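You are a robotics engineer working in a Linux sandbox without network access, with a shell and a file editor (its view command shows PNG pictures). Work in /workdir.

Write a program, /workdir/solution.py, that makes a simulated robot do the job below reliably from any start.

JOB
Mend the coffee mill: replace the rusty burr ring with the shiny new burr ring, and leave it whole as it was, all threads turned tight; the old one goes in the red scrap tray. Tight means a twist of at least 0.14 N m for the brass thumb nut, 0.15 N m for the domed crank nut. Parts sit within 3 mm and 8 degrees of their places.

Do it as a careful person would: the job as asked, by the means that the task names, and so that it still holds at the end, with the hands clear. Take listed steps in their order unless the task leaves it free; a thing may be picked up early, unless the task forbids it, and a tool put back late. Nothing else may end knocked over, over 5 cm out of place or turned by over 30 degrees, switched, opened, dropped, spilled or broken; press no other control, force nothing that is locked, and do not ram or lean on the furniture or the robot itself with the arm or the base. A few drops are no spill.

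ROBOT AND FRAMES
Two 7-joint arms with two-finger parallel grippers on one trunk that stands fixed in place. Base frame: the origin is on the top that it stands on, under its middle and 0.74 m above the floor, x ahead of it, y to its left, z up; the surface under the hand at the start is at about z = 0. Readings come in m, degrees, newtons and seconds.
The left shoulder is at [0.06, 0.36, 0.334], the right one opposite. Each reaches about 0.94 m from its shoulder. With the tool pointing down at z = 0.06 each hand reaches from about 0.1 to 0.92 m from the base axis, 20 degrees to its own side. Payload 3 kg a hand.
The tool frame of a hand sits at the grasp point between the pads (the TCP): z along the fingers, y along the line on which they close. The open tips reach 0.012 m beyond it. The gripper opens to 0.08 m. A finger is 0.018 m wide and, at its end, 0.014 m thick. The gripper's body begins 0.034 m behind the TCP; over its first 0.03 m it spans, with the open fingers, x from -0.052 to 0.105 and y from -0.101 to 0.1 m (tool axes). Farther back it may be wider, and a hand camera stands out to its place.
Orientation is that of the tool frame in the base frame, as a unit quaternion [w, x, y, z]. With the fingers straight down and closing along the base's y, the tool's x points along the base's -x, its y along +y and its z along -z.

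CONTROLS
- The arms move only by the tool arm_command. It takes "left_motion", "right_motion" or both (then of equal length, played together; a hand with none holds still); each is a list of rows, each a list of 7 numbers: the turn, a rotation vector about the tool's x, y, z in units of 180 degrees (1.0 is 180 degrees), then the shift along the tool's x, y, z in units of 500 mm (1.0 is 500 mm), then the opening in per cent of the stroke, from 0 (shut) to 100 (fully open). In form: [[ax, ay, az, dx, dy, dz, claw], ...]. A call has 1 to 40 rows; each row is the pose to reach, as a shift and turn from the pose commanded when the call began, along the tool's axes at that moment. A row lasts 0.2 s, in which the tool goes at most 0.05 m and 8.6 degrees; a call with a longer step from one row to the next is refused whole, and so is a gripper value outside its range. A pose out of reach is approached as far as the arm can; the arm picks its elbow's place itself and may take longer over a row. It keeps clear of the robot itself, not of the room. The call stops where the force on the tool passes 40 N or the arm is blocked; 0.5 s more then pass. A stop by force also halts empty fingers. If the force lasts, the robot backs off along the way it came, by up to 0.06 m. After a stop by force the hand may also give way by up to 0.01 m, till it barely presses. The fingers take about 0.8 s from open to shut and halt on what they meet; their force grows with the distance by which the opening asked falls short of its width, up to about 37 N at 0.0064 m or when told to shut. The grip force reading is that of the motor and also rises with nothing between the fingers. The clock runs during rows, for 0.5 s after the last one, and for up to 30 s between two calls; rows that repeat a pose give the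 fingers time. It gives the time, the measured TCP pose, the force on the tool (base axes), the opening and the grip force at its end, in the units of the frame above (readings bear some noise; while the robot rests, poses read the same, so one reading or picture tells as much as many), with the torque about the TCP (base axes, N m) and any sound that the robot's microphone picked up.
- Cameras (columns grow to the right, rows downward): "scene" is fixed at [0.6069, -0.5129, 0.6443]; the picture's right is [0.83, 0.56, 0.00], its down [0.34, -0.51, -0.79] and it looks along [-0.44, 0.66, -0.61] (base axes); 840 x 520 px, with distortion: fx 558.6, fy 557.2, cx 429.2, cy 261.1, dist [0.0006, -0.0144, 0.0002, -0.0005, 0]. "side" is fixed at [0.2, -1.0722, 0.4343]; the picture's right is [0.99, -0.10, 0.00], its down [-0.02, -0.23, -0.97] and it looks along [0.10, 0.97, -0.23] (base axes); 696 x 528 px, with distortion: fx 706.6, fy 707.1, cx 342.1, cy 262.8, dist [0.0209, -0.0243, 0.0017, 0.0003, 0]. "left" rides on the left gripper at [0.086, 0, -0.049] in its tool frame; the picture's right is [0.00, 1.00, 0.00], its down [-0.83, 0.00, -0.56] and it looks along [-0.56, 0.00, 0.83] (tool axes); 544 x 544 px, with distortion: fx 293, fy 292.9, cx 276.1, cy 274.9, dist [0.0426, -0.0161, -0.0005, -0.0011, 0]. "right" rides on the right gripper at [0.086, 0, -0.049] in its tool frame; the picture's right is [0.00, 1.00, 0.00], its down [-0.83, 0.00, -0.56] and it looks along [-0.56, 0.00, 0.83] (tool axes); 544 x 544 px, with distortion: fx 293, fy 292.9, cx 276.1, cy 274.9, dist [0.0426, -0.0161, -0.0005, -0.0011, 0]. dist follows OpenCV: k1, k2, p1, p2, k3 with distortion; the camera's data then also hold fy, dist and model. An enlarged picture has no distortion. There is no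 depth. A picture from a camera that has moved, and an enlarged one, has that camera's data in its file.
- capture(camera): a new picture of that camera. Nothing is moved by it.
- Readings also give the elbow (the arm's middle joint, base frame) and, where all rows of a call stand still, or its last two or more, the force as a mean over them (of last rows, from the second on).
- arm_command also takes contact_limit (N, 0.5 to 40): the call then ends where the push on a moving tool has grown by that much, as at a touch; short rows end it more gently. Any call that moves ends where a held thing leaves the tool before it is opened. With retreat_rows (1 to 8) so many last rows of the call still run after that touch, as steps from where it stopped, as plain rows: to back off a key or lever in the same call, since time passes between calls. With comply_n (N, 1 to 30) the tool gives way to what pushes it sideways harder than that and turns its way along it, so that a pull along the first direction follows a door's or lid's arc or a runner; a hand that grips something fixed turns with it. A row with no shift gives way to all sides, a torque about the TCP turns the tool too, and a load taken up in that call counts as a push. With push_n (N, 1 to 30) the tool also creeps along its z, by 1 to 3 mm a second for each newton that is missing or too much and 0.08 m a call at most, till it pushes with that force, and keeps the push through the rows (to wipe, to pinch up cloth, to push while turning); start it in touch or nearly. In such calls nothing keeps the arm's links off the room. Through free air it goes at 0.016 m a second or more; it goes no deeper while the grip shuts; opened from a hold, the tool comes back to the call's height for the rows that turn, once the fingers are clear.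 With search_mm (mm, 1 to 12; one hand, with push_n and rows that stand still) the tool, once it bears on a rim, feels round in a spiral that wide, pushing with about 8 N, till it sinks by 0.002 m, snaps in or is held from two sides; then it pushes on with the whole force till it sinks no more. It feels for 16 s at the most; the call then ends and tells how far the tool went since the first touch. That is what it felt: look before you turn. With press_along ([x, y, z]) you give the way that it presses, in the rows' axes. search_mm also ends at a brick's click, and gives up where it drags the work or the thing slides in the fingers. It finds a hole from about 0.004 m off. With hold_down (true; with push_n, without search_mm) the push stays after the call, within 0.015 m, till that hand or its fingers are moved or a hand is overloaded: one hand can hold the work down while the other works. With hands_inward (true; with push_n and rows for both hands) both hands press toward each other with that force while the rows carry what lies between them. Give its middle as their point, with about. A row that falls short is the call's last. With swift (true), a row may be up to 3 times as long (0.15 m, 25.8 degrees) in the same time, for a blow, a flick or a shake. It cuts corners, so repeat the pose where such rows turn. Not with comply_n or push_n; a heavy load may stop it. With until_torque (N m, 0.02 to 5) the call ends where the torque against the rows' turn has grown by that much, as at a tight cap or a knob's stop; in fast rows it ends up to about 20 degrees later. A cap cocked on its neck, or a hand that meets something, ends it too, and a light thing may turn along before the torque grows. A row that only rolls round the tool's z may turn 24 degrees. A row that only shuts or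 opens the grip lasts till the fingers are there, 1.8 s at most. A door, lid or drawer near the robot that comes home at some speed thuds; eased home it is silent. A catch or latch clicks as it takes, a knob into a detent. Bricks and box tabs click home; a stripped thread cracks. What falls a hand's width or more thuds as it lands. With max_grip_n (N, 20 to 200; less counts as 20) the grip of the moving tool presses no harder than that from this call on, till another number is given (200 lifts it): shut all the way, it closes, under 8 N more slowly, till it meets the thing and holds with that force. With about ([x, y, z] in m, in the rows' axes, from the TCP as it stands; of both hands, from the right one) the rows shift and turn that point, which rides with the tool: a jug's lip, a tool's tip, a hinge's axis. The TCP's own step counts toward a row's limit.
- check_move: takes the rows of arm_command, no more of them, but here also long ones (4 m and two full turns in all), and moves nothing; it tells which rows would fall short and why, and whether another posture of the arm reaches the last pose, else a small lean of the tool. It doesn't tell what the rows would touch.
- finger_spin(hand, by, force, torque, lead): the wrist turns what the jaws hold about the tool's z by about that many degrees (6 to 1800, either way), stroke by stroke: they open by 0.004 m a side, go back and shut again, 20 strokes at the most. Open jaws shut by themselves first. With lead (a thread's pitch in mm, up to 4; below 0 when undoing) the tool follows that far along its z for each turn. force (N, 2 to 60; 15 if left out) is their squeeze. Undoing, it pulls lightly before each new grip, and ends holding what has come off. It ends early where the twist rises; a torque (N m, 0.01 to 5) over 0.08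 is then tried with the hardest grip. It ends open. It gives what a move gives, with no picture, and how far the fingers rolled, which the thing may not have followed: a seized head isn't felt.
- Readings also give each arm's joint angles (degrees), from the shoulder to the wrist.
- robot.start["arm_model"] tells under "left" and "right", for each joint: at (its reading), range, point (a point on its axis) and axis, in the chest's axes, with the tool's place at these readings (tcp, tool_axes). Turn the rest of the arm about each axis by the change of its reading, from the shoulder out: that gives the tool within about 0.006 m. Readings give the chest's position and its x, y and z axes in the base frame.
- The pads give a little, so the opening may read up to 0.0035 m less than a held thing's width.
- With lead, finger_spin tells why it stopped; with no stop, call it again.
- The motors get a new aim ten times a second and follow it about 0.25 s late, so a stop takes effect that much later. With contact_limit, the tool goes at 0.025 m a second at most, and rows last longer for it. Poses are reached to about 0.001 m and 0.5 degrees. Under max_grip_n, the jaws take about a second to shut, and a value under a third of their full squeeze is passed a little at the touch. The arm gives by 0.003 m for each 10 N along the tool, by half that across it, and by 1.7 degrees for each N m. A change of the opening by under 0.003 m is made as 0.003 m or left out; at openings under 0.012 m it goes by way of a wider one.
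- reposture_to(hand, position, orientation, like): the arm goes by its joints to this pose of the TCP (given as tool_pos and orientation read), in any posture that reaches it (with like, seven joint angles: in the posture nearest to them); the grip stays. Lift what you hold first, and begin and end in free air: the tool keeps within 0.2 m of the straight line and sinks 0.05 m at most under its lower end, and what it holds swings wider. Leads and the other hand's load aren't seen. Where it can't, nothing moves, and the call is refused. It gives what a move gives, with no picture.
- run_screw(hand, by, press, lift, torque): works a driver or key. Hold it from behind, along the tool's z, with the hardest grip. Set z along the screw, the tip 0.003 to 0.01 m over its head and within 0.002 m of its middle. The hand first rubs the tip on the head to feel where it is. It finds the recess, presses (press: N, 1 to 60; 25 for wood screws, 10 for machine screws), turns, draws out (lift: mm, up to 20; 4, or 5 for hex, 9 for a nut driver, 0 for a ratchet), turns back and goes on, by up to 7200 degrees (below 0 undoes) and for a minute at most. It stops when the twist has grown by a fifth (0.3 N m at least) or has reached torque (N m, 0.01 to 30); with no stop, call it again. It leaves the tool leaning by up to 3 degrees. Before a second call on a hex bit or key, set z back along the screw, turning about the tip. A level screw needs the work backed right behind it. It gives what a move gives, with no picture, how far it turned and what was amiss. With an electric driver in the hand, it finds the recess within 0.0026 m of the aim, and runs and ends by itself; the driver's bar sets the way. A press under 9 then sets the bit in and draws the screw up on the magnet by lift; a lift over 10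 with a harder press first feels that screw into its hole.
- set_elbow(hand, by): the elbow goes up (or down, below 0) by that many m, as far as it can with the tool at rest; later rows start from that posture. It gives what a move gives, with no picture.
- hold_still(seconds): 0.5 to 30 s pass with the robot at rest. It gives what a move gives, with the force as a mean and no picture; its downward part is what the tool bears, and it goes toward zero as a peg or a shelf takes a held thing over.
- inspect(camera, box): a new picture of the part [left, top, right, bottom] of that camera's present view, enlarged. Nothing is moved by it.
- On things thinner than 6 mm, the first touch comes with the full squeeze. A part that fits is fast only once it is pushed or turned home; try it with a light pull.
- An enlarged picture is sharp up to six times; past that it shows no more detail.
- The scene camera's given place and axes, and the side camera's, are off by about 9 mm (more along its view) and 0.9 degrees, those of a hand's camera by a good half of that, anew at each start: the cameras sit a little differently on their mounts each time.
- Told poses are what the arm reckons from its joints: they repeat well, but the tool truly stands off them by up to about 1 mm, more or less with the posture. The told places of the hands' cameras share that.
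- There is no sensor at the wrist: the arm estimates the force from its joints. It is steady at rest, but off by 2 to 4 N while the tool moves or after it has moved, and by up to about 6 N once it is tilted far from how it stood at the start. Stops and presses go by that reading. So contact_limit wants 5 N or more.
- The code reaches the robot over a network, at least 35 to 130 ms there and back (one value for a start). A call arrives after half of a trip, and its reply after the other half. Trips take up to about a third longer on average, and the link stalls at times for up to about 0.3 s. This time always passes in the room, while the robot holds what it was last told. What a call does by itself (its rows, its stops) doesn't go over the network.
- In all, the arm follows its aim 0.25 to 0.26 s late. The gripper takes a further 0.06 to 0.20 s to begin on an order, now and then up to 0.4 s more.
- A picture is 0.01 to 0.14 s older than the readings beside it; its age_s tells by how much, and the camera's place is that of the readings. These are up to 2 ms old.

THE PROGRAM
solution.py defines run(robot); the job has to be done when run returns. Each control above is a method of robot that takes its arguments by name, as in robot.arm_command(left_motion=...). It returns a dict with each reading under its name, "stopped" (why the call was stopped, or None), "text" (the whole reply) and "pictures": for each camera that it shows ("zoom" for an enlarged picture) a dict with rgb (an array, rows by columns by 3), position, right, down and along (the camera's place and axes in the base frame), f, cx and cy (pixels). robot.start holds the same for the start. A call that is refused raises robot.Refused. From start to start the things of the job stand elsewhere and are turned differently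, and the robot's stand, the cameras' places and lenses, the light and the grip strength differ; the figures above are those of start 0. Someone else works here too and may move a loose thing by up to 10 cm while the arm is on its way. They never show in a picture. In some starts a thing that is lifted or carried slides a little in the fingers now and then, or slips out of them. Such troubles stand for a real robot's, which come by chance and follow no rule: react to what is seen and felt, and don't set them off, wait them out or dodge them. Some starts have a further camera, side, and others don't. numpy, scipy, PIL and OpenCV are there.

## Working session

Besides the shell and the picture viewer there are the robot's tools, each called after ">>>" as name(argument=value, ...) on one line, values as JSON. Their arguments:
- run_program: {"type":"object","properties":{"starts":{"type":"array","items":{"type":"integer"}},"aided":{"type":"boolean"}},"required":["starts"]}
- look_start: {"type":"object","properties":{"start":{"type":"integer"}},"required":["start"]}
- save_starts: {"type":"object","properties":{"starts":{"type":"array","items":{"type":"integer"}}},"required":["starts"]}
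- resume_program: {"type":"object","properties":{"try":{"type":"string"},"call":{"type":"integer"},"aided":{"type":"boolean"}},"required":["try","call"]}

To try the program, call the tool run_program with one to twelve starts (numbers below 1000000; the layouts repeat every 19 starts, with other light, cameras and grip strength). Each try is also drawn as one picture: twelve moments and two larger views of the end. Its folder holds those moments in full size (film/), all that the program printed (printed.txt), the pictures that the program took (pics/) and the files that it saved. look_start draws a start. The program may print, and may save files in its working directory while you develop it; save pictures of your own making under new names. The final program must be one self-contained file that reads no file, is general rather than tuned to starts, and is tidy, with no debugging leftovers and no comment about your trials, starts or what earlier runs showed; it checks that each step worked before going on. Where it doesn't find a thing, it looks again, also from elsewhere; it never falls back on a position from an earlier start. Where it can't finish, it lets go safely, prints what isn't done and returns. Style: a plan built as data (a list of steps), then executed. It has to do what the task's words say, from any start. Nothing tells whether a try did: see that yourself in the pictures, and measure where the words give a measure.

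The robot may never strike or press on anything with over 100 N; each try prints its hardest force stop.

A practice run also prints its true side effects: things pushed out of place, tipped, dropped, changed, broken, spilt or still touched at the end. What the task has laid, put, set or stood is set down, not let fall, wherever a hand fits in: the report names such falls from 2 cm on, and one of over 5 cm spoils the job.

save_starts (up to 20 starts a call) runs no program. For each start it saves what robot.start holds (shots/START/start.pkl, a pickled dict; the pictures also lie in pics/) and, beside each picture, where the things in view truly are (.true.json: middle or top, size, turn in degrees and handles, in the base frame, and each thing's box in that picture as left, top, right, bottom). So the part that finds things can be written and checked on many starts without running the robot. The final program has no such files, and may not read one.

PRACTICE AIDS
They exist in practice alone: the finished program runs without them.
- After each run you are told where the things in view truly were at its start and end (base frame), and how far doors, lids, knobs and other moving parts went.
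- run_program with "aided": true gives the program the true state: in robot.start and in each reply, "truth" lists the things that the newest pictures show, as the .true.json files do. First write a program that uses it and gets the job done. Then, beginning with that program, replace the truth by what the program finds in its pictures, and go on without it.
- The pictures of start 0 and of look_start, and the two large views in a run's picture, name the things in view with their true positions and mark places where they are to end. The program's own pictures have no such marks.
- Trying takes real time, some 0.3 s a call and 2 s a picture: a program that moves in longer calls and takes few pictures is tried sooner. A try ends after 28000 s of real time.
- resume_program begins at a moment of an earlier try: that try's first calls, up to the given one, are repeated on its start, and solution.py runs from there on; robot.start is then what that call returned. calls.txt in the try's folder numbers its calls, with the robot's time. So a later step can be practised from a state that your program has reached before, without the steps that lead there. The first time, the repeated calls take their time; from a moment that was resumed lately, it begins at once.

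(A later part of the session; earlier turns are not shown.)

```bash
cd /workdir; cat dev/a3_sight.py dev/a4_search.py
```

```text
# ---------------------------------------------------------------- matching shapes to pictures

LENS_DIP = 34.23
NOMINAL_MOUNT = Pose((0.0861, 0, -0.0497), turn('y', -LENS_DIP) @ turn('z', 90))
MOUNT_PLAY = np.array([0.004, 0.004, 0.007, 0.01, 0.01, 0.01])
ON_TABLE = np.array([0.02, 0.02, 0, 0, 0, 0.3])
ADRIFT = np.array([0.01, 0.01, 0.003, 0.12, 0.12, 0.3])
ON_SEAT = np.array([0.001, 0.001, 0.004, 0.05, 0.05, 0.2])
ONE_VIEW = np.array([0.002, 0.002, 0, 0, 0, 0])
SCAN_DIRECTIONS = 12


class View:
    """An undistorted picture of the hand camera, with the tool pose, the fingers and their load at that moment."""

    def __init__(self, picture, hand, mount):
        self.image = picture['rgb'].astype(np.float32)
        self.f, self.centre = picture['f'], np.array([picture['cx'], picture['cy']])
        axes = Rotation.from_matrix(np.array([picture['right'], picture['down'], picture['along']]).T).as_matrix()
        self.tool = Pose(picture['position'], axes) @ NOMINAL_MOUNT.inv()
        self.hand, self.mount = hand.placed(self.tool), mount
        self.soft = cv2.GaussianBlur(16 * np.sqrt(self.image + 6), (0, 0), 1.0)

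    @property
    def camera(self):
        return self.tool @ self.mount

    def pixels(self, points, camera=None):
        local = (camera or self.camera).into(points)
        return self.centre + self.f * local[..., :2] / np.maximum(local[..., 2:], 1e-3)

    def holds(self, pixels, border=3):
        return ((pixels > border) & (pixels < np.array(self.image.shape[1::-1]) - 1 - border)).all(-1)

    def outline(self, shape, others=Shape(), spacing=6.0):
        """Points along the edges of a placed shape that show here, and the directions across them in the picture."""
        eye = self.camera.p
        a, b, first, second = shape.edges.transpose(1, 0, 2)
        front = [((eye - a) * normal).sum(1) > 0 for normal in (first, second)]
        shown = (front[0] != front[1]) | (front[0] & ((first * second).sum(1) < 0.5))
        a, b = a[shown], b[shown]
        span = self.pixels(b) - self.pixels(a)
        ends = np.cumsum(np.minimum(np.linalg.norm(span, axis=1), 2000) + 1e-9)
        along = np.arange(spacing / 2, ends[-1] if len(ends) else 0, spacing)
        edge = np.searchsorted(ends, along)
        share = (ends[edge] - along) / np.diff(ends, prepend=0)[edge]
        points, across = a[edge] + share[:, None] * (b - a)[edge], unit(span[edge, ::-1] * [1, -1])
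        inside = self.holds(self.pixels(points))
        points, across = points[inside], across[inside]
        seen = ~(shape + others + self.hand).hides(points, eye)
        return points[seen], across[seen]

    @cached_property
    def edge_maps(self):
        """For each direction across an edge: how clearly (0 to 1) each pixel lies on such an edge."""
        down, right = np.gradient(self.soft, axis=(0, 1))
        squares = np.array([((x * right + y * down) ** 2).sum(2) for x, y in disc(1, 2 * SCAN_DIRECTIONS)[:SCAN_DIRECTIONS]], np.float32)
        along = np.roll(squares, SCAN_DIRECTIONS // 2, 0)
        return np.maximum(squares - 3 * along, 0) / (squares + along + 25)

    def edge_offsets(self, pixels, across, reach):
        """For each pixel: how far across the likeliest edge lies, and how sure (0 to 1) that edge is."""
        steps = np.arange(-np.ceil(reach) - 2, np.ceil(reach) + 3)
        line = pixels[:, None] + steps[:, None] * across[:, None]
        profile = 0
        for side in (-2, 0, 2):
            at = (line + side * (across[:, ::-1] * [1, -1])[:, None]).astype(np.float32)
            profile = profile + cv2.remap(self.soft, at, None, cv2.INTER_LINEAR, borderMode=cv2.BORDER_REPLICATE) / 3
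        slope = np.linalg.norm(profile[:, 2:] - profile[:, :-2], axis=2) / 2
        before, here, after = slope[:, :-2], slope[:, 1:-1], slope[:, 2:]
        sure = np.where((here >= before) & (here > after), here ** 2 / (here ** 2 + 36), 0)
        rows = np.arange(len(pixels))
        best = (sure * here ** 0.3 * np.exp(-0.5 * (steps[2:-2] / (0.7 * reach)) ** 2)).argmax(1)
        before, here, after = before[rows, best], here[rows, best], after[rows, best]
        return steps[2:-2][best] + 0.5 * (after - before) / np.maximum(2 * here - before - after, 1e-6), sure[rows, best]


def match(views, shape, pose, freedom, reach, others=Shape(), mount_play=np.zeros(6)):
    """Moves a shape (and, given mount_play, the camera on the hand) till its edges lie on those of the pictures.

    freedom is the expected error of the pose along and about its own axes, reach how far off (m) an edge may be at
    first. Gives the pose and the share of the shape's edges that the pictures bear out.
    """
    spread, mount = np.r_[freedom, mount_play], views[0].mount
    free, state, support = np.flatnonzero(spread), np.zeros(12), 0.0
    for gap in np.r_[np.geomspace(reach, 0.0006, 7), 0.0005, 0.0005]:
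        now = pose.nudged(state[:6])
        slopes, misses, weights, borne = [], [], [], []
        for view in views:
            view.mount = mount.nudged(state[6:])
            points, across = view.outline(shape.placed(now), others)
            if not len(points):
                continue
            pixels = view.pixels(points)
            span = max(2.5, gap * view.f / np.median(np.linalg.norm(points - view.camera.p, axis=1)))
            offset, sure = view.edge_offsets(pixels, across, span)
            moved = [view.pixels(pose.nudged(trial[:6]).out(now.into(points)), view.tool @ mount.nudged(trial[6:]))
                     for trial in state + 1e-5 * np.eye(12)[free]]
            slopes.append(((moved - pixels) * across).sum(2).T / 1e-5 / span)
            misses.append(offset / span)
            weights.append(sure)
            borne.extend(sure * (np.abs(offset) < 0.6 * span))
        if len(borne) < 12:
            return now, 0.0
        slopes, misses, weights, step = np.concatenate(slopes), np.concatenate(misses), np.concatenate(weights), np.zeros(len(free))
        for _ in range(4):
            weighted = slopes.T * weights / (1 + ((misses - slopes @ step) / 0.35) ** 2)
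            step = np.linalg.solve(weighted @ slopes + np.diag(spread[free] ** -2.0),
                                   weighted @ misses - state[free] / spread[free] ** 2)
        state[free] += step
        support = float(np.mean(borne))
    for view in views:
        view.mount = mount.nudged(state[6:])
    return pose.nudged(state[:6]), support


def evidence(views, shape, others):
    """How well (0 to 1) the pictures show a placed shape, by the direction of edges that they bear out least."""
    centre, score, shown, whole = standing(shape.corners.mean(0)), 0.0, 0, 1
    shape = shape.placed(centre.inv())
    for view in views:
        fitted = shape.placed(match([view], shape, centre, ONE_VIEW, 0.004, others)[0])
        points, across = view.outline(fitted, others)
        whole += len(view.outline(fitted)[0])
        if len(points):
            span = max(2.5, 0.0005 * view.f / np.linalg.norm(centre.p - view.camera.p))
            offset, sure = view.edge_offsets(view.pixels(points), across, span)
            weights = (across @ disc(1, 12)[:6].T) ** 4
            score += len(points) * ((sure * (np.abs(offset) < 0.6 * span)) @ weights / (weights.sum(0) + 1)).min()
            shown += len(points)
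    return score / np.sqrt((shown + 1) * whole)


def edge_scan(views, shape, places, yaws, step):
    """Tries a shape at each yaw and each of some places, a step apart; gives the best score (0 to 1) and its pose."""
    centre, scores, counts = places.mean(0), np.zeros((len(yaws), len(places))), np.zeros((len(yaws), 1))
    for view in views:
        scale = view.f / np.linalg.norm(centre - view.camera.p)
        blot = 2 * int(0.6 * step * scale) + 1
        maps = np.pad([cv2.blur(cv2.dilate(edges, np.ones((blot, blot))), (blot, blot)) for edges in view.edge_maps], [[0], [1], [1]])
        shifts = np.rint(view.pixels(places) - view.pixels(centre)).astype(int)
        for i, yaw in enumerate(yaws):
            points, across = view.outline(shape.placed(standing(centre, yaw)), spacing=1.5 * step * scale)
            directions = np.rint(np.arctan2(across[:, 1], across[:, 0]) / np.pi * SCAN_DIRECTIONS).astype(int) % SCAN_DIRECTIONS
            at = np.clip(np.rint(view.pixels(points)).astype(int)[:, None] + shifts + 1, 0, np.array(maps.shape[:0:-1]) - 1)
            scores[i] += maps[directions[:, None], at[..., 1], at[..., 0]].sum(0)
            counts[i] += len(points)
    scores /= counts + 5
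    yaw, place = np.unravel_index(scores.argmax(), scores.shape)
    return scores[yaw, place], standing(places[place], yaws[yaw])


# ---------------------------------------------------------------- finding things by their colours

CELL = 0.004
PLAN_X, PLAN_Y = np.arange(-0.14, 0.8, CELL), np.arange(-0.62, 0.62, CELL)
PLAN_GRID = np.stack(np.meshgrid(PLAN_X, PLAN_Y, indexing='ij'), -1)


def ramp(values, low, high):
    return np.clip((values - low) / (high - low), 0, 1)


def colour_maps(view):
    """How much (0 to 1) each pixel of a wide view has each colour, judged against the table top."""
    rgb = cv2.GaussianBlur(view.image, (0, 0), 1.0) + 4
    rgb /= np.median(rgb[60:330, 100:444].reshape(-1, 3), axis=0)
    value, spread = rgb.max(2), np.ptp(rgb, axis=2) + 1e-6
    hue = (rgb[..., 1] - rgb[..., 2]) / spread + 2 * (rgb[..., 0] < 0.9 * value)
    vivid = ramp(spread / value, 0.18, 0.33)
    bare = (1 - vivid) * ramp(value, 0.35, 0.55)
    red, brass = vivid * ramp(hue, 0.25, 0.15), vivid * ramp(hue, 0.5, 0.6) * ramp(hue, 1.2, 1.0)
    return {'bare': bare, 'filled': 1 - bare, 'dark': ramp(value, 0.8, 0.4), 'red': red, 'brass': brass,
            'brown': vivid * ramp(hue, 0.15, 0.25) * ramp(hue, 0.65, 0.55)}


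def covered(view, shape, margin=3):
    """The pixels that a placed shape takes up."""
    mask = np.zeros(view.image.shape[:2], np.uint8)
    for corners, _ in shape.pieces:
        ahead = corners[view.camera.into(corners)[:, 2] > 0.01]
        if len(ahead) > 2:
            cv2.fillConvexPoly(mask, cv2.convexHull(view.pixels(ahead).astype(np.int32)), 1)
    return cv2.dilate(mask, np.ones((2 * margin + 1,) * 2, np.uint8)) > 0


def inland(area):
    """How far (m) each cell of the plan lies within the outer border of the largest patch of an area."""
    area = np.pad(area, 1).astype(np.uint8)
    border = max(cv2.findContours(area, cv2.RETR_EXTERNAL, cv2.CHAIN_APPROX_SIMPLE)[0], key=cv2.contourArea)
    return CELL * cv2.distanceTransform(cv2.fillPoly(0 * area, [border], 1), cv2.DIST_L2, 5)[1:-1, 1:-1]


def colour_search(views, probes, period, others=Shape(), count=3):
    """The likeliest places (score up to 1, pose) of a thing, given as (colour, weight, height, outline points) probes."""
    yaws = np.arange(0, period, 3.0) if period else [0.0]
    sights = [(view, colour_maps(view), ~covered(view, others + view.hand)) for view in views]
    scores = np.ones((len(yaws), len(PLAN_X), len(PLAN_Y)), np.float32)
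    for colour, weight, z, points in probes:
        level, votes = np.dstack([PLAN_GRID, np.full(PLAN_GRID.shape[:2], z)]), 0
        for view, colours, seen in sights:
            votes = votes + cv2.remap(np.dstack([colours[colour] * seen, seen]).astype(np.float32),
                                      view.pixels(level).astype(np.float32), None, cv2.INTER_LINEAR)
        border = int(np.linalg.norm(points, axis=1).max() / CELL) + 2
        agreement = np.pad((votes[..., 0] + 0.02) / (votes[..., 1] + 0.05), border)
        for score, yaw in zip(scores, yaws):
            cells = border + np.rint(points @ turn('z', yaw)[:2, :2].T / CELL).astype(int)
            mean = sum(agreement[i:i + len(PLAN_X), j:j + len(PLAN_Y)] for i, j in cells) / len(cells)
            score *= mean ** (weight / sum(probe[1] for probe in probes))
    found, best = [], cv2.GaussianBlur(scores.max(0), (0, 0), 0.7)
    for _ in range(count):
        i, j = np.unravel_index(best.argmax(), best.shape)
        found.append((float(best[i, j]), standing(vec(*PLAN_GRID[i, j]), yaws[scores[:, i, j].argmax()])))
        best[np.linalg.norm(PLAN_GRID - PLAN_GRID[i, j], axis=2) < 0.035] = 0
    return found


def rim(length, width, step=0.015):
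    """Points along the sides of an oblong."""
    corners = oblong(length, width)
    return np.concatenate([np.linspace(a, b, int(np.linalg.norm(b - a) / step) + 1, endpoint=False)
                           for a, b in zip(corners, np.roll(corners, -1, 0))])


def on_page(colour, weight, up, across):
    """A probe on the leaning page of the leaflet, `up` from its lower edge."""
    return colour, weight, 0.883 * up, np.array([(x, 0.469 * up) for x in across])


BOX_COLOURS = [('filled', 2, PLATE_TOP, rim(0.116, 0.116)), ('filled', 2, 0.008, rim(0.124, 0.124)),
               ('brown', 1, PLATE_TOP, rim(0.1, 0.1)), ('bare', 1, PLATE_TOP, rim(0.144, 0.144))]
TRAY_COLOURS = [('red', 1, 0.022, rim(0.118, 0.088)), ('red', 1, 0.004, rim(0.06, 0.04)), ('bare', 1, 0.022, rim(0.146, 0.116))]
RING_COLOURS = [('dark', 2, 0.018, disc(0.005, 6)), ('bare', 1, 0.022, disc(0.018, 12)), ('bare', 1, 0, disc(0.042, 16))]
RUSTY_RING_COLOURS = [('filled', 1, 0.022, disc(0.018, 12)), ('brown', 1, 0.022, disc(0.018, 12)), ('bare', 1, 0, disc(0.042, 16))]
THUMB_NUT_COLOURS = [('brass', 2, 0.012, disc(0.006, 6)), ('bare', 1, 0, disc(0.028, 12))]
DOME_NUT_COLOURS = [('dark', 2, 0.008, disc(0.01, 8)), ('bare', 1, 0, disc(0.028, 12))]
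CRANK_COLOURS = [('dark', 1, 0.004, np.linspace((0, 0), (0.06, 0), 8)), ('brown', 1, 0.03, disc(0.005, 4) + [KNOB_REACH, 0]),
                 ('bare', 1, 0, rim(0.14, 0.056) + [0.04, 0])]
HOPPER_COLOURS = [('dark', 1, 0.005, np.array([(x, 0) for x in (-0.075, -0.06, -0.045, 0.045, 0.06, 0.075)])),
                  ('filled', 1, 0.04, disc(0.022, 8)), ('bare', 1, 0, rim(0.19, 0.11))]
LEAFLET_COLOURS = [on_page('brown', 2, 0.034, (-0.12, -0.102, -0.084, 0.072, 0.095, 0.118)),
                   on_page('brown', 2, 0.06, (-0.12, -0.102, -0.084, 0.072, 0.095, 0.112)),
                   on_page('bare', 2, 0.04, (-0.19, -0.15, -0.055, 0, 0.048, 0.145, 0.19)),
                   on_page('brown', 1, 0.124, (-0.165, -0.14, -0.064, -0.04)),
                   on_page('bare', 1, 0.124, (-0.195, -0.102, 0, 0.115, 0.155)),
                   on_page('brown', 1, 0.208, (-0.165, -0.14, -0.06, -0.04, 0.02, 0.08, 0.14, 0.165)),
                   on_page('bare', 1, 0.235, (-0.19, -0.102, -0.008, 0.112, 0.195))]
```

```bash
cd /workdir; cat dev/a7_things.py
```

```text
# ---------------------------------------------------------------- the things of the job

# hold: the tool in the part's frame; fits: whether the part can go into the mill in this grip
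Grip = namedtuple('Grip', 'hold width drawback fits', defaults=[0.0, True])
# twist: what counts as tight (N m); floor: the rise under which the hand does not follow the nut down;
# sectors: (lowest, highest) tool yaws in the mill's frame that leave room for strokes
Thread = namedtuple('Thread', 'twist floor sectors')
# How a fallen part is met. rests: the (tip, roll) in which it may lie, besides upright;
# handle: the piece by which it is taken then; point: where on that piece
Fallen = namedtuple('Fallen', 'rests handle point')
# period: the turn after which it looks the same (0: round); spins: the turns that leave it as good as it was;
# entry: how far over its seat it is clear of the spindle or stud; play: how far over it it may be let go
Kind = namedtuple('Kind', 'shape colours period spins grips entry play fallen thread', defaults=[(0,), (), 0.0, 0.0, None, None])

ANY_SPIN, SQUARELY = range(0, 360, 15), Pose(0 * UP)
RING_KIND = Kind(
    RING, RING_COLOURS, 180, (0, 180),
    [Grip(tool(0.024 * UP + 0.006 * heading(yaw), yaw, 45), 0.044 if yaw else 0.036, 0.45 * bool(yaw)) for yaw in (0, 105, 135)],
    0.096, 0.004, Fallen([(90, roll) for roll in (15, 45, 90, 135, 165)], RING, 0.013 * UP))
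HOPPER_KIND = Kind(
    HOPPER, HOPPER_COLOURS, 180, (0,), [Grip(tool(0.055 * UP, yaw), 0.0638) for yaw in ANY_SPIN],
    0.089, 0.0035, Fallen([(87, 76), (87, 90), (87, 104), (180, 0)], CUP, 0.047 * UP))
CRANK_KIND = Kind(
    CRANK, CRANK_COLOURS, 360, (0,), [Grip(tool(0.014 * UP, yaw), 0.0193, 0.001 * abs(yaw)) for yaw in (0, 15, -15, 180, 165, -165)],
    0.032, 0.005, Fallen([(90, 90), (90, -90)], KNOB.at(KNOB_REACH, 0), vec(KNOB_REACH, 0, 0.026)))
KNOB_GRIPS = [Grip(tool(vec(KNOB_REACH, 0, 0.029), yaw), 0.023, 0.002 * abs(wrap(yaw, 180))) for yaw in (0, 30, -30, 150, 180, 210)]
THUMB_NUT_KIND = Kind(
    THUMB_NUT, THUMB_NUT_COLOURS, 0, ANY_SPIN, [Grip(tool(0.0135 * UP, 0), 0.0209)],
    0.018, 0.002, Fallen([(90, 0), (180, 0)], THUMB_NUT, 0.012 * UP),
    Thread(0.14, 0.0055, [(middle + low, middle + high) for middle in (STUD_BEARING, STUD_BEARING + 180)
                          for low, high in product(np.linspace(-47.5, 47.5, 5), repeat=2) if low < high]))
DOME_NUT_KIND = Kind(
    DOME_NUT, DOME_NUT_COLOURS, 0, ANY_SPIN, [Grip(tool(0.0133 * UP, 0), 0.023)],
    0.018, 0.002, Fallen([(90, 0), (180, 0)], DOME_NUT, 0.012 * UP),
    Thread(0.15, 0.0, [(low, low + span) for span in (167, 119, 71, 47) for low in range(0, 360, 20)]))


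def settled(pose):
    """Whether a thing with this pose stands upright on the table or in the tray."""
    return pose.tilt < 0.1 and pose.p[2] < TRAY_FLOOR + 1e-4


def righted(pose):
    """The pose that a leaning thing drops back into."""
    return standing(pose.p * [1, 1, 0], bearing(Rotation.align_vectors([UP], [pose.R[:, 2]])[0].apply(pose.R[:, 0])))


class Thing:
    """A thing on the table, or a part with its seat in the mill's frame.

    A part is fitted while it is on its spindle or stud, where it may stand askew or at a rise over its seat.
    It is astray from a fall till it has been seen standing upright again.
    """

    def __init__(self, name, kind, seat=None, fitted=False):
        self.name, self.kind, self.seat, self.fitted = name, kind, seat, fitted
        self.pose, self.met, self.known, self.astray = None, False, False, False
        self.rise, self.askew, self.shifts, self.vain_hunts, self.spurned = 0.0, SQUARELY, 0, 0, []
        corners = kind.shape.corners
        self.middle = (corners.min(0) + corners.max(0)) / 2
        self.radius = np.linalg.norm(corners - self.middle, axis=1).max()

    @property
    def perch(self):
        """Its pose in the mill's frame while it is on its spindle or stud."""
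        return (self.seat @ self.askew).raised(self.rise)

    @property
    def lift(self):
        """How far over its seated place the fingers take it on the mill."""
        return max(self.rise, self.kind.thread.floor) if self.kind.thread else self.rise

    def note_perch(self, off):
        """Notes that it is on its spindle or stud, at this pose against its seat."""
        yaw = wrap(off.yaw, self.kind.period) if self.kind.period else 0.0
        seated = np.hypot(*off.p[:2]) < 0.004 and off.p[2] < 0.0045 and off.tilt < 7 and abs(yaw) < 15
        self.fitted, self.astray, self.rise = True, False, 0.0 if seated else max(off.p[2], 0.001)
        self.askew = SQUARELY if seated or self.kind.thread else standing(off.p * [1, 1, 0], yaw)

    def laid(self, R):
        """The pose in which it touches the ground with these axes, its middle over the origin."""
        return Pose(-R @ self.middle * [1, 1, 0] - (self.kind.shape.corners @ R[2]).min() * UP, R)


class Scene:
    """Where the things are believed to be."""

    def __init__(self):
        self.mill = Thing('coffee mill', Kind(BOX, BOX_COLOURS, 90))
        self.tray = Thing('scrap tray', Kind(TRAY, TRAY_COLOURS, 180))
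        self.leaflet = Thing('leaflet', Kind(LEAFLET, LEAFLET_COLOURS, 360))
        self.parts = [Thing('domed nut', DOME_NUT_KIND, standing(0.161 * UP), True),
                      Thing('crank', CRANK_KIND, standing(0.147 * UP), True),
                      Thing('first thumb nut', THUMB_NUT_KIND, standing(STUDS[0] + 0.095 * UP), True),
                      Thing('second thumb nut', THUMB_NUT_KIND, standing(STUDS[1] + 0.095 * UP), True),
                      Thing('hopper', HOPPER_KIND, standing(PLATE_TOP * UP, STUD_BEARING), True),
                      Thing('rusty burr ring', RING_KIND._replace(colours=RUSTY_RING_COLOURS), standing(0.082 * UP), True),
                      Thing('new burr ring', RING_KIND, standing(0.082 * UP))]
        self.things = {thing.name: thing for thing in [self.mill, self.tray, self.leaflet] + self.parts}
        self.first_yaw, self.awkward_yaws = None, []

    def pose(self, thing):
        return self.mill.pose @ thing.perch if thing.fitted else thing.pose

    def shape(self, thing, without=()):
        """A thing's shape in its own frame; the mill's takes in the parts that are on it."""
        parts = [part for part in self.parts if part.fitted and thing is self.mill and part not in without]
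        return sum((part.kind.shape.placed(part.perch) for part in parts), thing.kind.shape)

    @property
    def loose(self):
        """The things that are not on their seats, nor in the hand, nor lost."""
        return [thing for thing in self.things.values() if thing.pose and not thing.fitted and (thing.known or not thing.astray)]

    def bulk(self, *without):
        """The shape of all that stands on the table but for some things."""
        return sum((self.shape(thing, without).placed(thing.pose) for thing in self.loose if thing not in without), Shape())

    def in_tray(self, points):
        return (np.abs(self.tray.pose.into(points)) < [0.055, 0.04, 0.03]).all(-1)
```

```bash
cd /workdir; cat dev/a8_worker.py
```

```text
# ---------------------------------------------------------------- moving about

TRAVEL_HEIGHT, OVERVIEW_HEIGHT, HOVER = 0.26, 0.46, 0.06
READY = [0, -15, 0, 105, 0, 90, 0]

# inside: the part in the tool's frame; seen: the same as the last picture showed it
Load = namedtuple('Load', 'part grip inside seen')


class Pilot:
    """Gets the working arm about the table, with the other one out of its way."""

    def __init__(self, robot):
        self.arm, self.idle = self.right, self.left = Arm(robot, 'right'), Arm(robot, 'left')
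        self.scene, self.planner = Scene(), Planner(self.arm.chain)
        self.load, self.way_out = None, []

    @property
    def load_shape(self):
        return self.load.part.kind.shape.placed(self.load.inside) if self.load else Shape()

    def balls(self, width=None):
        return hand_balls(self.arm.width if width is None else width, self.load_shape)

    def stow_idle_arm(self):
        """Folds the idle arm up and turns it away from the mill."""
        idle, mill = self.idle, self.scene.mill.pose
        away = abs(bearing(idle.chain.shoulder - mill.p)) if mill else 140
        idle.fold([-np.clip(away, 100, 160), 25, 0, 50, 0, 95, 0])
        self.planner.mind(idle.chain, idle.joints)

    def change_arms(self):
        self.rise(0.4)
        self.arm.fold(READY)
        self.arm, self.idle, self.planner = self.idle, self.arm, Planner(self.idle.chain)
        self.stow_idle_arm()
        self.arm.fold(READY)

    def rise(self, height=TRAVEL_HEIGHT):
        """Backs out the way the hand came, and goes up to a height."""
        arm = self.arm
        while self.way_out:
            step = self.way_out[-1] - arm.aim.p
            if step[2] > 0.002:
                arm.insist(arm.go(arm.aim.shifted(step if np.hypot(*step[:2]) > 0.02 else step * UP)) or arm.stopped == 'out of reach')
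            self.way_out.pop()
        if arm.aim.p[2] < height - 0.002:
            arm.insist(arm.go(arm.aim.at_height(height)) or arm.stopped == 'out of reach')

    def ease_wrist(self):
        """Rolls the hand away from the ends of its range."""
        arm = self.arm
        back = np.degrees(arm.chain.limits[6].mean() - arm.joints[6]) * (arm.chain.axes[6] @ arm.chain.tcp.R[:, 2])
        arm.go(arm.aim @ Pose(0 * UP, turn('z', np.clip(back, -30, 30))))

    def swings(self, route):
        """Ways by the joints to a pose over the start of a route, as (room, height, pose, posture), the roomy and low ones first."""
        arm, chain, things, swings = self.arm, self.arm.chain, self.scene.bulk(), []
        for aside, height in product((0, 0.08), TRAVEL_HEIGHT + np.array([0, 0.06, 0.12, 0.18])):
            over = route.path[0].at_height(max(height, route.path[0].p[2])).shifted(aside * heading(-50))
            start, up = chain.solve(arm.aim.at_height(max(height, arm.aim.p[2])), arm.joints[None])
            goal, reached = chain.solve(over, route.posture[None])
            if up[0] and reached[0]:
                swings.append((self.planner.swing_room(start[0], goal[0], self.balls(), things), height, over, goal[0]))
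        return sorted(swings, key=lambda swing: 0.05 * swing[1] - min(swing[0], 0.027))

    def travel(self, route):
        """Goes up, over the things and to the first pose of a route; a wide swing is made in stages."""
        arm = self.arm
        self.rise()
        for stages in (1, 3):
            swings = self.swings(route)
            for _, height, over, posture in swings if stages == 1 else [swing for swing in swings[:1] if swing[0] > 0.015]:
                self.rise(height)
                stops = np.degrees(np.linspace(arm.joints, posture, stages + 1)[1:-1])
                if all(arm.fold(stop) and not arm.stopped for stop in stops) and arm.swing(over, posture):
                    arm.insist(not arm.stopped)
                    return arm.go(route.path[0]) or arm.insist(arm.stopped == 'out of reach')
        self.rise(min(arm.aim.p[2] + 0.04, OVERVIEW_HEIGHT))
        self.ease_wrist()
        return False

    def routes(self, options, width=None, spared=(), planner=None):
        """The usable ones of some paths, best first; the hand may come close to the spared things."""
        return (planner or self.planner).routes(options, self.balls(width), self.scene.bulk(), self.scene.bulk(*spared))

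    def ease(self, options, width=None, spared=(), planner=None):
        """The merit of the best of some paths."""
        return max((route.merit for route in self.routes(options, width, spared, planner)), default=HOPELESS)

    def begin(self, options, width=None, spared=()):
        """Brings the tool to the start of the best of some paths, and gives that route."""
        for _ in range(8):
            routes = self.routes(options, width, spared)
            if not routes:
                break
            path = routes[0].path
            if self.travel(routes[0]) and self.arm.reaches(path):
                self.way_out = [pose.p for pose in path[:np.argmin([pose.p[2] for pose in path])]]
                return routes[0]
            options = [option for option in options if option[1] is not path]
        raise NoWay('the hand finds no way there')


# ---------------------------------------------------------------- looking for things

OVERVIEW_PLACES = [vec(0.27, -0.15), vec(0.27, 0.19), vec(0.42, 0.0), vec(0.2, 0.03), vec(0.4, 0.36), vec(0.42, -0.36)]
GOOD_COLOUR, GOOD_MATCH, SURE_MATCH, GOOD_EVIDENCE, SURE_EVIDENCE = 0.7, 0.33, 0.53, 0.27, 0.38
ROUND_ON_TABLE = ON_TABLE * [1, 1, 1, 1, 1, 0]
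SEARCH_REACH = 0.07
LEDGES = (0.092, 0.144)


def on_mill(point):
    return point[2] > 0.06


class Finder(Pilot):
    """Keeps the scene up to date with the camera of the working hand."""

    def __init__(self, robot):
        super().__init__(robot)
        self.overviews, self.bare = [], np.zeros(PLAN_GRID.shape[:2], bool)

    def go_over(self, place):
        """Holds the camera high over a place, looking down."""
        self.begin([(0.004 * abs(yaw - 10) + 0.46 - height + 2 * short,
                     [tool(vec(*place[:2], height) + (0.06 - short) * heading(yaw), yaw, 22 - 140 * short)], None)
                    for yaw in range(-80, 131, 30) for height in (OVERVIEW_HEIGHT, 0.38) for short in (0, 0.15)])
        self.arm.insist(self.arm.go(self.arm.aim, None if self.load else FULL_OPENING))

    def add_overview(self, place):
        self.go_over(place)
        self.overviews.append(self.arm.look(load=self.load_shape))

    def in_the_way(self, thing):
        """All that may hide a thing."""
        return self.scene.bulk(thing) + self.planner.body + self.planner.own_pedestal

    def look_at(self, thing, pose=None):
        return self.arm.look((pose or self.scene.pose(thing)).out(thing.middle), 1.7 * thing.radius + 0.03, self.load_shape)

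    def views_from(self, poses, look):
        views = []
        for pose in poses:
            self.arm.insist(self.arm.go(pose, rest=1))
            views.append(look())
        return views

    def best_match(self, thing, views, guesses, reach):
        """The pose near one of the guesses that the pictures bear out best, and its support."""
        shape, others = self.scene.shape(thing), self.in_the_way(thing)

        def fit(guess, reach):
            if settled(guess):
                return match(views, shape, guess, ON_TABLE if thing.kind.period else ROUND_ON_TABLE, reach, others)
            level = standing(guess.out(thing.middle))
            found, support = match(views, shape.placed(level.inv() @ guess), level, ADRIFT, reach, others)
            found = found @ level.inv() @ guess
            ground = TRAY_FLOOR * self.scene.in_tray(found.p)
            stands = found.tilt < 8 and abs(found.p[2] - ground) < 0.004
            return fit(righted(found).raised(ground), reach) if stands else (found, support)

        return fit(max((fit(guess, reach) for guess in guesses), key=lambda found: found[1])[0], 0.002)

    def wider_match(self, thing, views, guesses, reach):
        """The same, with a second try from shifted and turned places if the first is not convincing."""
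        pose, support = self.best_match(thing, views, guesses, reach)
        if support > SURE_MATCH:
            return pose, support
        shifted = [guesses[0].shifted(0.007 * heading(way)).spun(spin) for way in range(0, 360, 90) for spin in (-6, 6)]
        turned = [guesses[0].spun(spin) for spin in range(-42, 43, 7) if thing.radius > 0.04]
        return self.best_match(thing, views, [pose] + shifted + turned, 0.007)

    def guesses(self, thing, least=GOOD_COLOUR):
        """Places in the overviews that have a thing's colours."""
        period = 0 if thing.radius < 0.04 else thing.kind.period
        found = colour_search(self.overviews, thing.kind.colours, period, self.in_the_way(thing))
        return [guess for score, guess in found if score > least]

    def identify(self, thing, guess):
        """Looks closely at a place and notes the thing's pose if it stands there."""
        self.go_over(guess.p)
        period = thing.kind.period or 360
        spins = range(0, period, 20) if thing.kind.period and thing.radius < 0.04 else range(0, 360, period)
        if thing.met and thing.radius > 0.04:
            spins = [thing.pose.yaw - guess.yaw + wrap(guess.yaw - thing.pose.yaw, period)]
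        fit = self.wider_match if thing.radius > 0.04 else self.best_match
        pose, support = fit(thing, [self.look_at(thing, guess)], [guess.spun(spin) for spin in spins], 0.007)
        if support > GOOD_MATCH:
            thing.pose, thing.known, thing.met = pose, True, True
        return thing.known

    def seek(self, thing, afresh):
        """Searches for an upright thing: over the place where it last was, then from other places."""
        if afresh:
            self.overviews = []
        if thing.met and self.identify(thing, thing.pose):
            return
        for place in [None] * (not afresh) + ([thing.pose.p] if thing.pose else []) + OVERVIEW_PLACES:
            if place is not None:
                self.add_overview(place)
            if any(self.identify(thing, guess) for guess in self.guesses(thing)):
                return

    def find(self, thing, afresh=True):
        thing.known = False
        if not thing.astray:
            self.seek(thing, afresh)
        if not thing.known and thing.met and thing.kind.fallen:
            self.hunt(thing)
        if not thing.known:
            raise Trouble(f'the {thing.name} was not found')

    def measure(self, thing, poses):
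        """Looks at a thing from some poses and notes where exactly it is; it has to be about where it was believed."""
        views, believed = self.views_from(poses, partial(self.look_at, thing)), thing.pose
        pose, support = self.wider_match(thing, views, [believed], 0.005)
        thing.known = support > GOOD_MATCH
        if thing.astray or thing.kind.fallen and support < SURE_MATCH:
            score = evidence(views, thing.kind.shape.placed(pose), self.in_the_way(thing))
            other, other_score = self.locate(thing, views, believed.out(thing.middle), 0.015)
            if other_score > max(score + 0.08, GOOD_EVIDENCE):
                pose, thing.known = other, True
            elif thing.astray:
                thing.known = score > 0.6 * GOOD_EVIDENCE and thing.known
        if not thing.known:
            raise Trouble(f'the {thing.name} is not where it was')
        thing.pose, thing.astray = pose, not settled(pose)
        if np.linalg.norm(pose.p - believed.p) > 0.008 or pose.angle_to(believed) > 12 or settled(pose) != settled(believed):
            raise Trouble(f'the {thing.name} has moved')

    # ---- parts that have fallen

    def resting_places(self, part, spot, reach):
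        """Patches of points round a spot, on the table or up on the mill, each with a way in which a part could lie there."""
        others, step = self.in_the_way(part), part.radius / 10
        offsets = np.arange(-reach, reach + step, step)
        strips = np.array_split(offsets, 1 + len(offsets) // 24)
        for xs, ys, level in product(strips, strips, LEDGES if on_mill(spot) else [0]):
            points = layer(spot[:2] + list(product(xs, ys)), level)
            points[:, 2] += TRAY_FLOOR * self.scene.in_tray(points)
            points = points[(others.distance(points + 0.01 * UP) > 0.004) & ((others.distance(points - 0.005 * UP) < 0.006) | (not level))]
            for tip, roll in [(0, 0), *part.kind.fallen.rests] if len(points) else []:
                yield points, part.laid(turn('y', tip) @ turn('z', roll))
        if on_mill(spot):
            near = np.arange(-0.006, 0.0061, 0.002)
            yield (self.scene.mill.pose @ part.seat).out(list(product(near, near, np.arange(0, 0.021, 0.002)))), SQUARELY

    def locate(self, part, views, spot, reach):
        """The likeliest pose of a part round a spot, however it lies, and the evidence for it."""
        shape, others, step, rough, found = part.kind.shape, self.in_the_way(part), part.radius / 10, [], []
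        for points, laid in self.resting_places(part, spot, reach):
            yaws = range(0, 360, 10) if part.kind.period or 1 < laid.tilt < 179 else [0]
            score, place = edge_scan(views, shape.placed(laid), points, yaws, step)
            rough.append((score, place @ laid))
        guesses = [guess for _, guess in sorted(rough, key=lambda item: -item[0])[:8]]
        for guess in guesses + [guess.raised(0.005) for guess in guesses if settled(guess)]:
            pose, _ = self.best_match(part, views, [guess], 2 * step)
            corners = pose.out(shape.corners)
            floats = corners[:, 2].min() > 0.0035 + TRAY_FLOOR * self.scene.in_tray(pose.p) and others.distance(corners).min() > 0.004
            found.append((pose, evidence(views, shape.placed(pose), others) - 0.1 * floats))
        return max(found, key=lambda item: item[1] + 0.06 * settled(item[0]), default=(None, 0.0))

    def views_round(self, part, spot):
        """Two slanting pictures of the ground round a spot, from sides on which little hides it."""
        others, options = self.in_the_way(part), []
        probes = spot + layer(np.r_[disc(0.02, 6), disc(0.05, 10)], 0.01)
        probes = probes[others.distance(probes) > 0]
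        for back, first, (drawback, apart) in product((0.12, 0.04), range(0, 360, 30), ((0, 90), (0.1, 60), (0.5, 30))):
            path = [tool(spot * [1, 1, 0.5] + TRAVEL_HEIGHT * UP - back * heading(yaw), yaw) for yaw in (first, first + apart)]
            hidden = sum(others.hides(probes, (pose @ self.arm.mount).p).sum() for pose in path)
            options.append((drawback + 3 * (0.12 - back) + 0.15 * hidden, path, None))
        path = self.begin(options, FULL_OPENING).path
        self.arm.insist(self.arm.grip(FULL_OPENING))
        return self.views_from(path, partial(self.arm.look, spot, 2 * (SEARCH_REACH + part.radius)))

    def spots_to_search(self, part):
        """Where a lost part may be: on the mill or under the place of its fall, where its colours show, or farther round."""
        mill, lost_at = self.scene.mill.pose.p, part.pose.out(part.middle) * [1, 1, 0]
        if level_gap(lost_at, mill) < 0.13 and on_mill(part.pose.p):
            yield mill + 0.11 * UP
        yield lost_at
        self.overviews = []
        for place in [lost_at] + OVERVIEW_PLACES[:2]:
            with suppress(NoWay):
                self.add_overview(place)
        yield from [guess.out(part.middle) * [1, 1, 0] for guess in self.guesses(part, 0.5)]
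        rounds = 1 + part.vain_hunts % 3
        spots = [lost_at + 0.12 * rounds * heading(way) for way in range(0, 360, 60 // rounds)]
        yield from [spot for spot in spots if self.bare[np.linalg.norm(PLAN_GRID - spot[:2], axis=2) < SEARCH_REACH].any()]

    def hunt(self, part):
        """Searches for a part that may lie any way up, and notes how it lies if it is found."""
        pose, score, part.astray = None, GOOD_EVIDENCE, True
        for spot in self.spots_to_search(part):
            with suppress(NoWay):
                found = self.locate(part, self.views_round(part, spot), spot, SEARCH_REACH)
                pose, score = found if found[1] > score else (pose, score)
            if score > SURE_EVIDENCE:
                break
        part.vain_hunts = 0 if pose else part.vain_hunts + 1
        if pose:
            part.pose, part.known = pose, True
            off = (self.scene.mill.pose @ part.seat).inv() @ pose
            if np.hypot(*off.p[:2]) < 0.011 and -0.004 < off.p[2] < (0.009 if part.kind.thread else 0.025) and off.tilt < 20:
                part.note_perch(off)

    # ---- the first look round

    def calibrate(self):
        """Finds how the camera sits on the hand from three views of the whole mill."""
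        arm, mill = self.arm, self.scene.mill
        facing = bearing(mill.pose.p - arm.chain.shoulder)
        route = self.begin([(0.002 * abs(first + 30) + 0.01 * (70 - step) + 2 * (height - 0.24),
                             [tool(mill.pose.p + height * UP, facing + first + i * step) for i in range(3)], None)
                            for first in range(-90, 61, 30) for step in (70, 50) for height in (0.24, 0.29)])
        views = self.views_from(route.path, partial(arm.look, mill.pose.p + 0.12 * UP, 0.23))
        for shift in [0 * UP] + [reach * heading(way) for reach in (0.008, 0.016) for way in range(0, 360, 60)]:
            fits = []
            for spin in range(0, 360, 90) if arm is self.right else [0]:
                pose = mill.pose.shifted(shift).spun(spin)
                for view in views:
                    view.mount = NOMINAL_MOUNT
                for reach in (0.024, 0.012, 0.004):
                    pose, support = match(views, self.scene.shape(mill), pose, ON_TABLE, reach, mount_play=MOUNT_PLAY)
                fits.append((support, pose, views[0].mount))
            support, pose, mount = max(fits, key=lambda fit: fit[0])
            if support > 0.55:
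                mill.pose, arm.mount = pose if arm is self.right else mill.pose, mount
                return
        raise Trouble('the camera could not be set up on the mill')

    def survey(self):
        """Puts the left arm away, finds the things and sets up the camera."""
        scene = self.scene
        if not self.overviews:
            self.idle.go(self.idle.aim.raised(0.06))
            self.rise(0.44)
            self.stow_idle_arm()
        self.overviews, scene.mill.met = [], False
        for place in OVERVIEW_PLACES:
            self.add_overview(place)
            for thing in (scene.mill, scene.leaflet):
                thing.pose = (self.guesses(thing) or [None])[0]
            if len(self.overviews) > 1 and scene.mill.pose and scene.leaflet.pose:
                break
        self.find(scene.mill, afresh=False)
        self.stow_idle_arm()
        self.calibrate()
        scene.first_yaw = scene.mill.pose.yaw
        for view in self.overviews:
            view.mount = self.arm.mount
            bare = (colour_maps(view)['bare'] > 0.5) & ~covered(view, view.hand)
            pixels = view.pixels(np.dstack([PLAN_GRID, np.zeros(self.bare.shape)])).astype(np.float32)
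            self.bare |= cv2.remap(bare.astype(np.uint8), pixels, None, cv2.INTER_NEAREST) > 0
        scene.leaflet.pose = (self.guesses(scene.leaflet) or [scene.leaflet.pose])[0]
        self.find(scene.tray, afresh=False)
        self.find(scene.things['new burr ring'], afresh=False)
```

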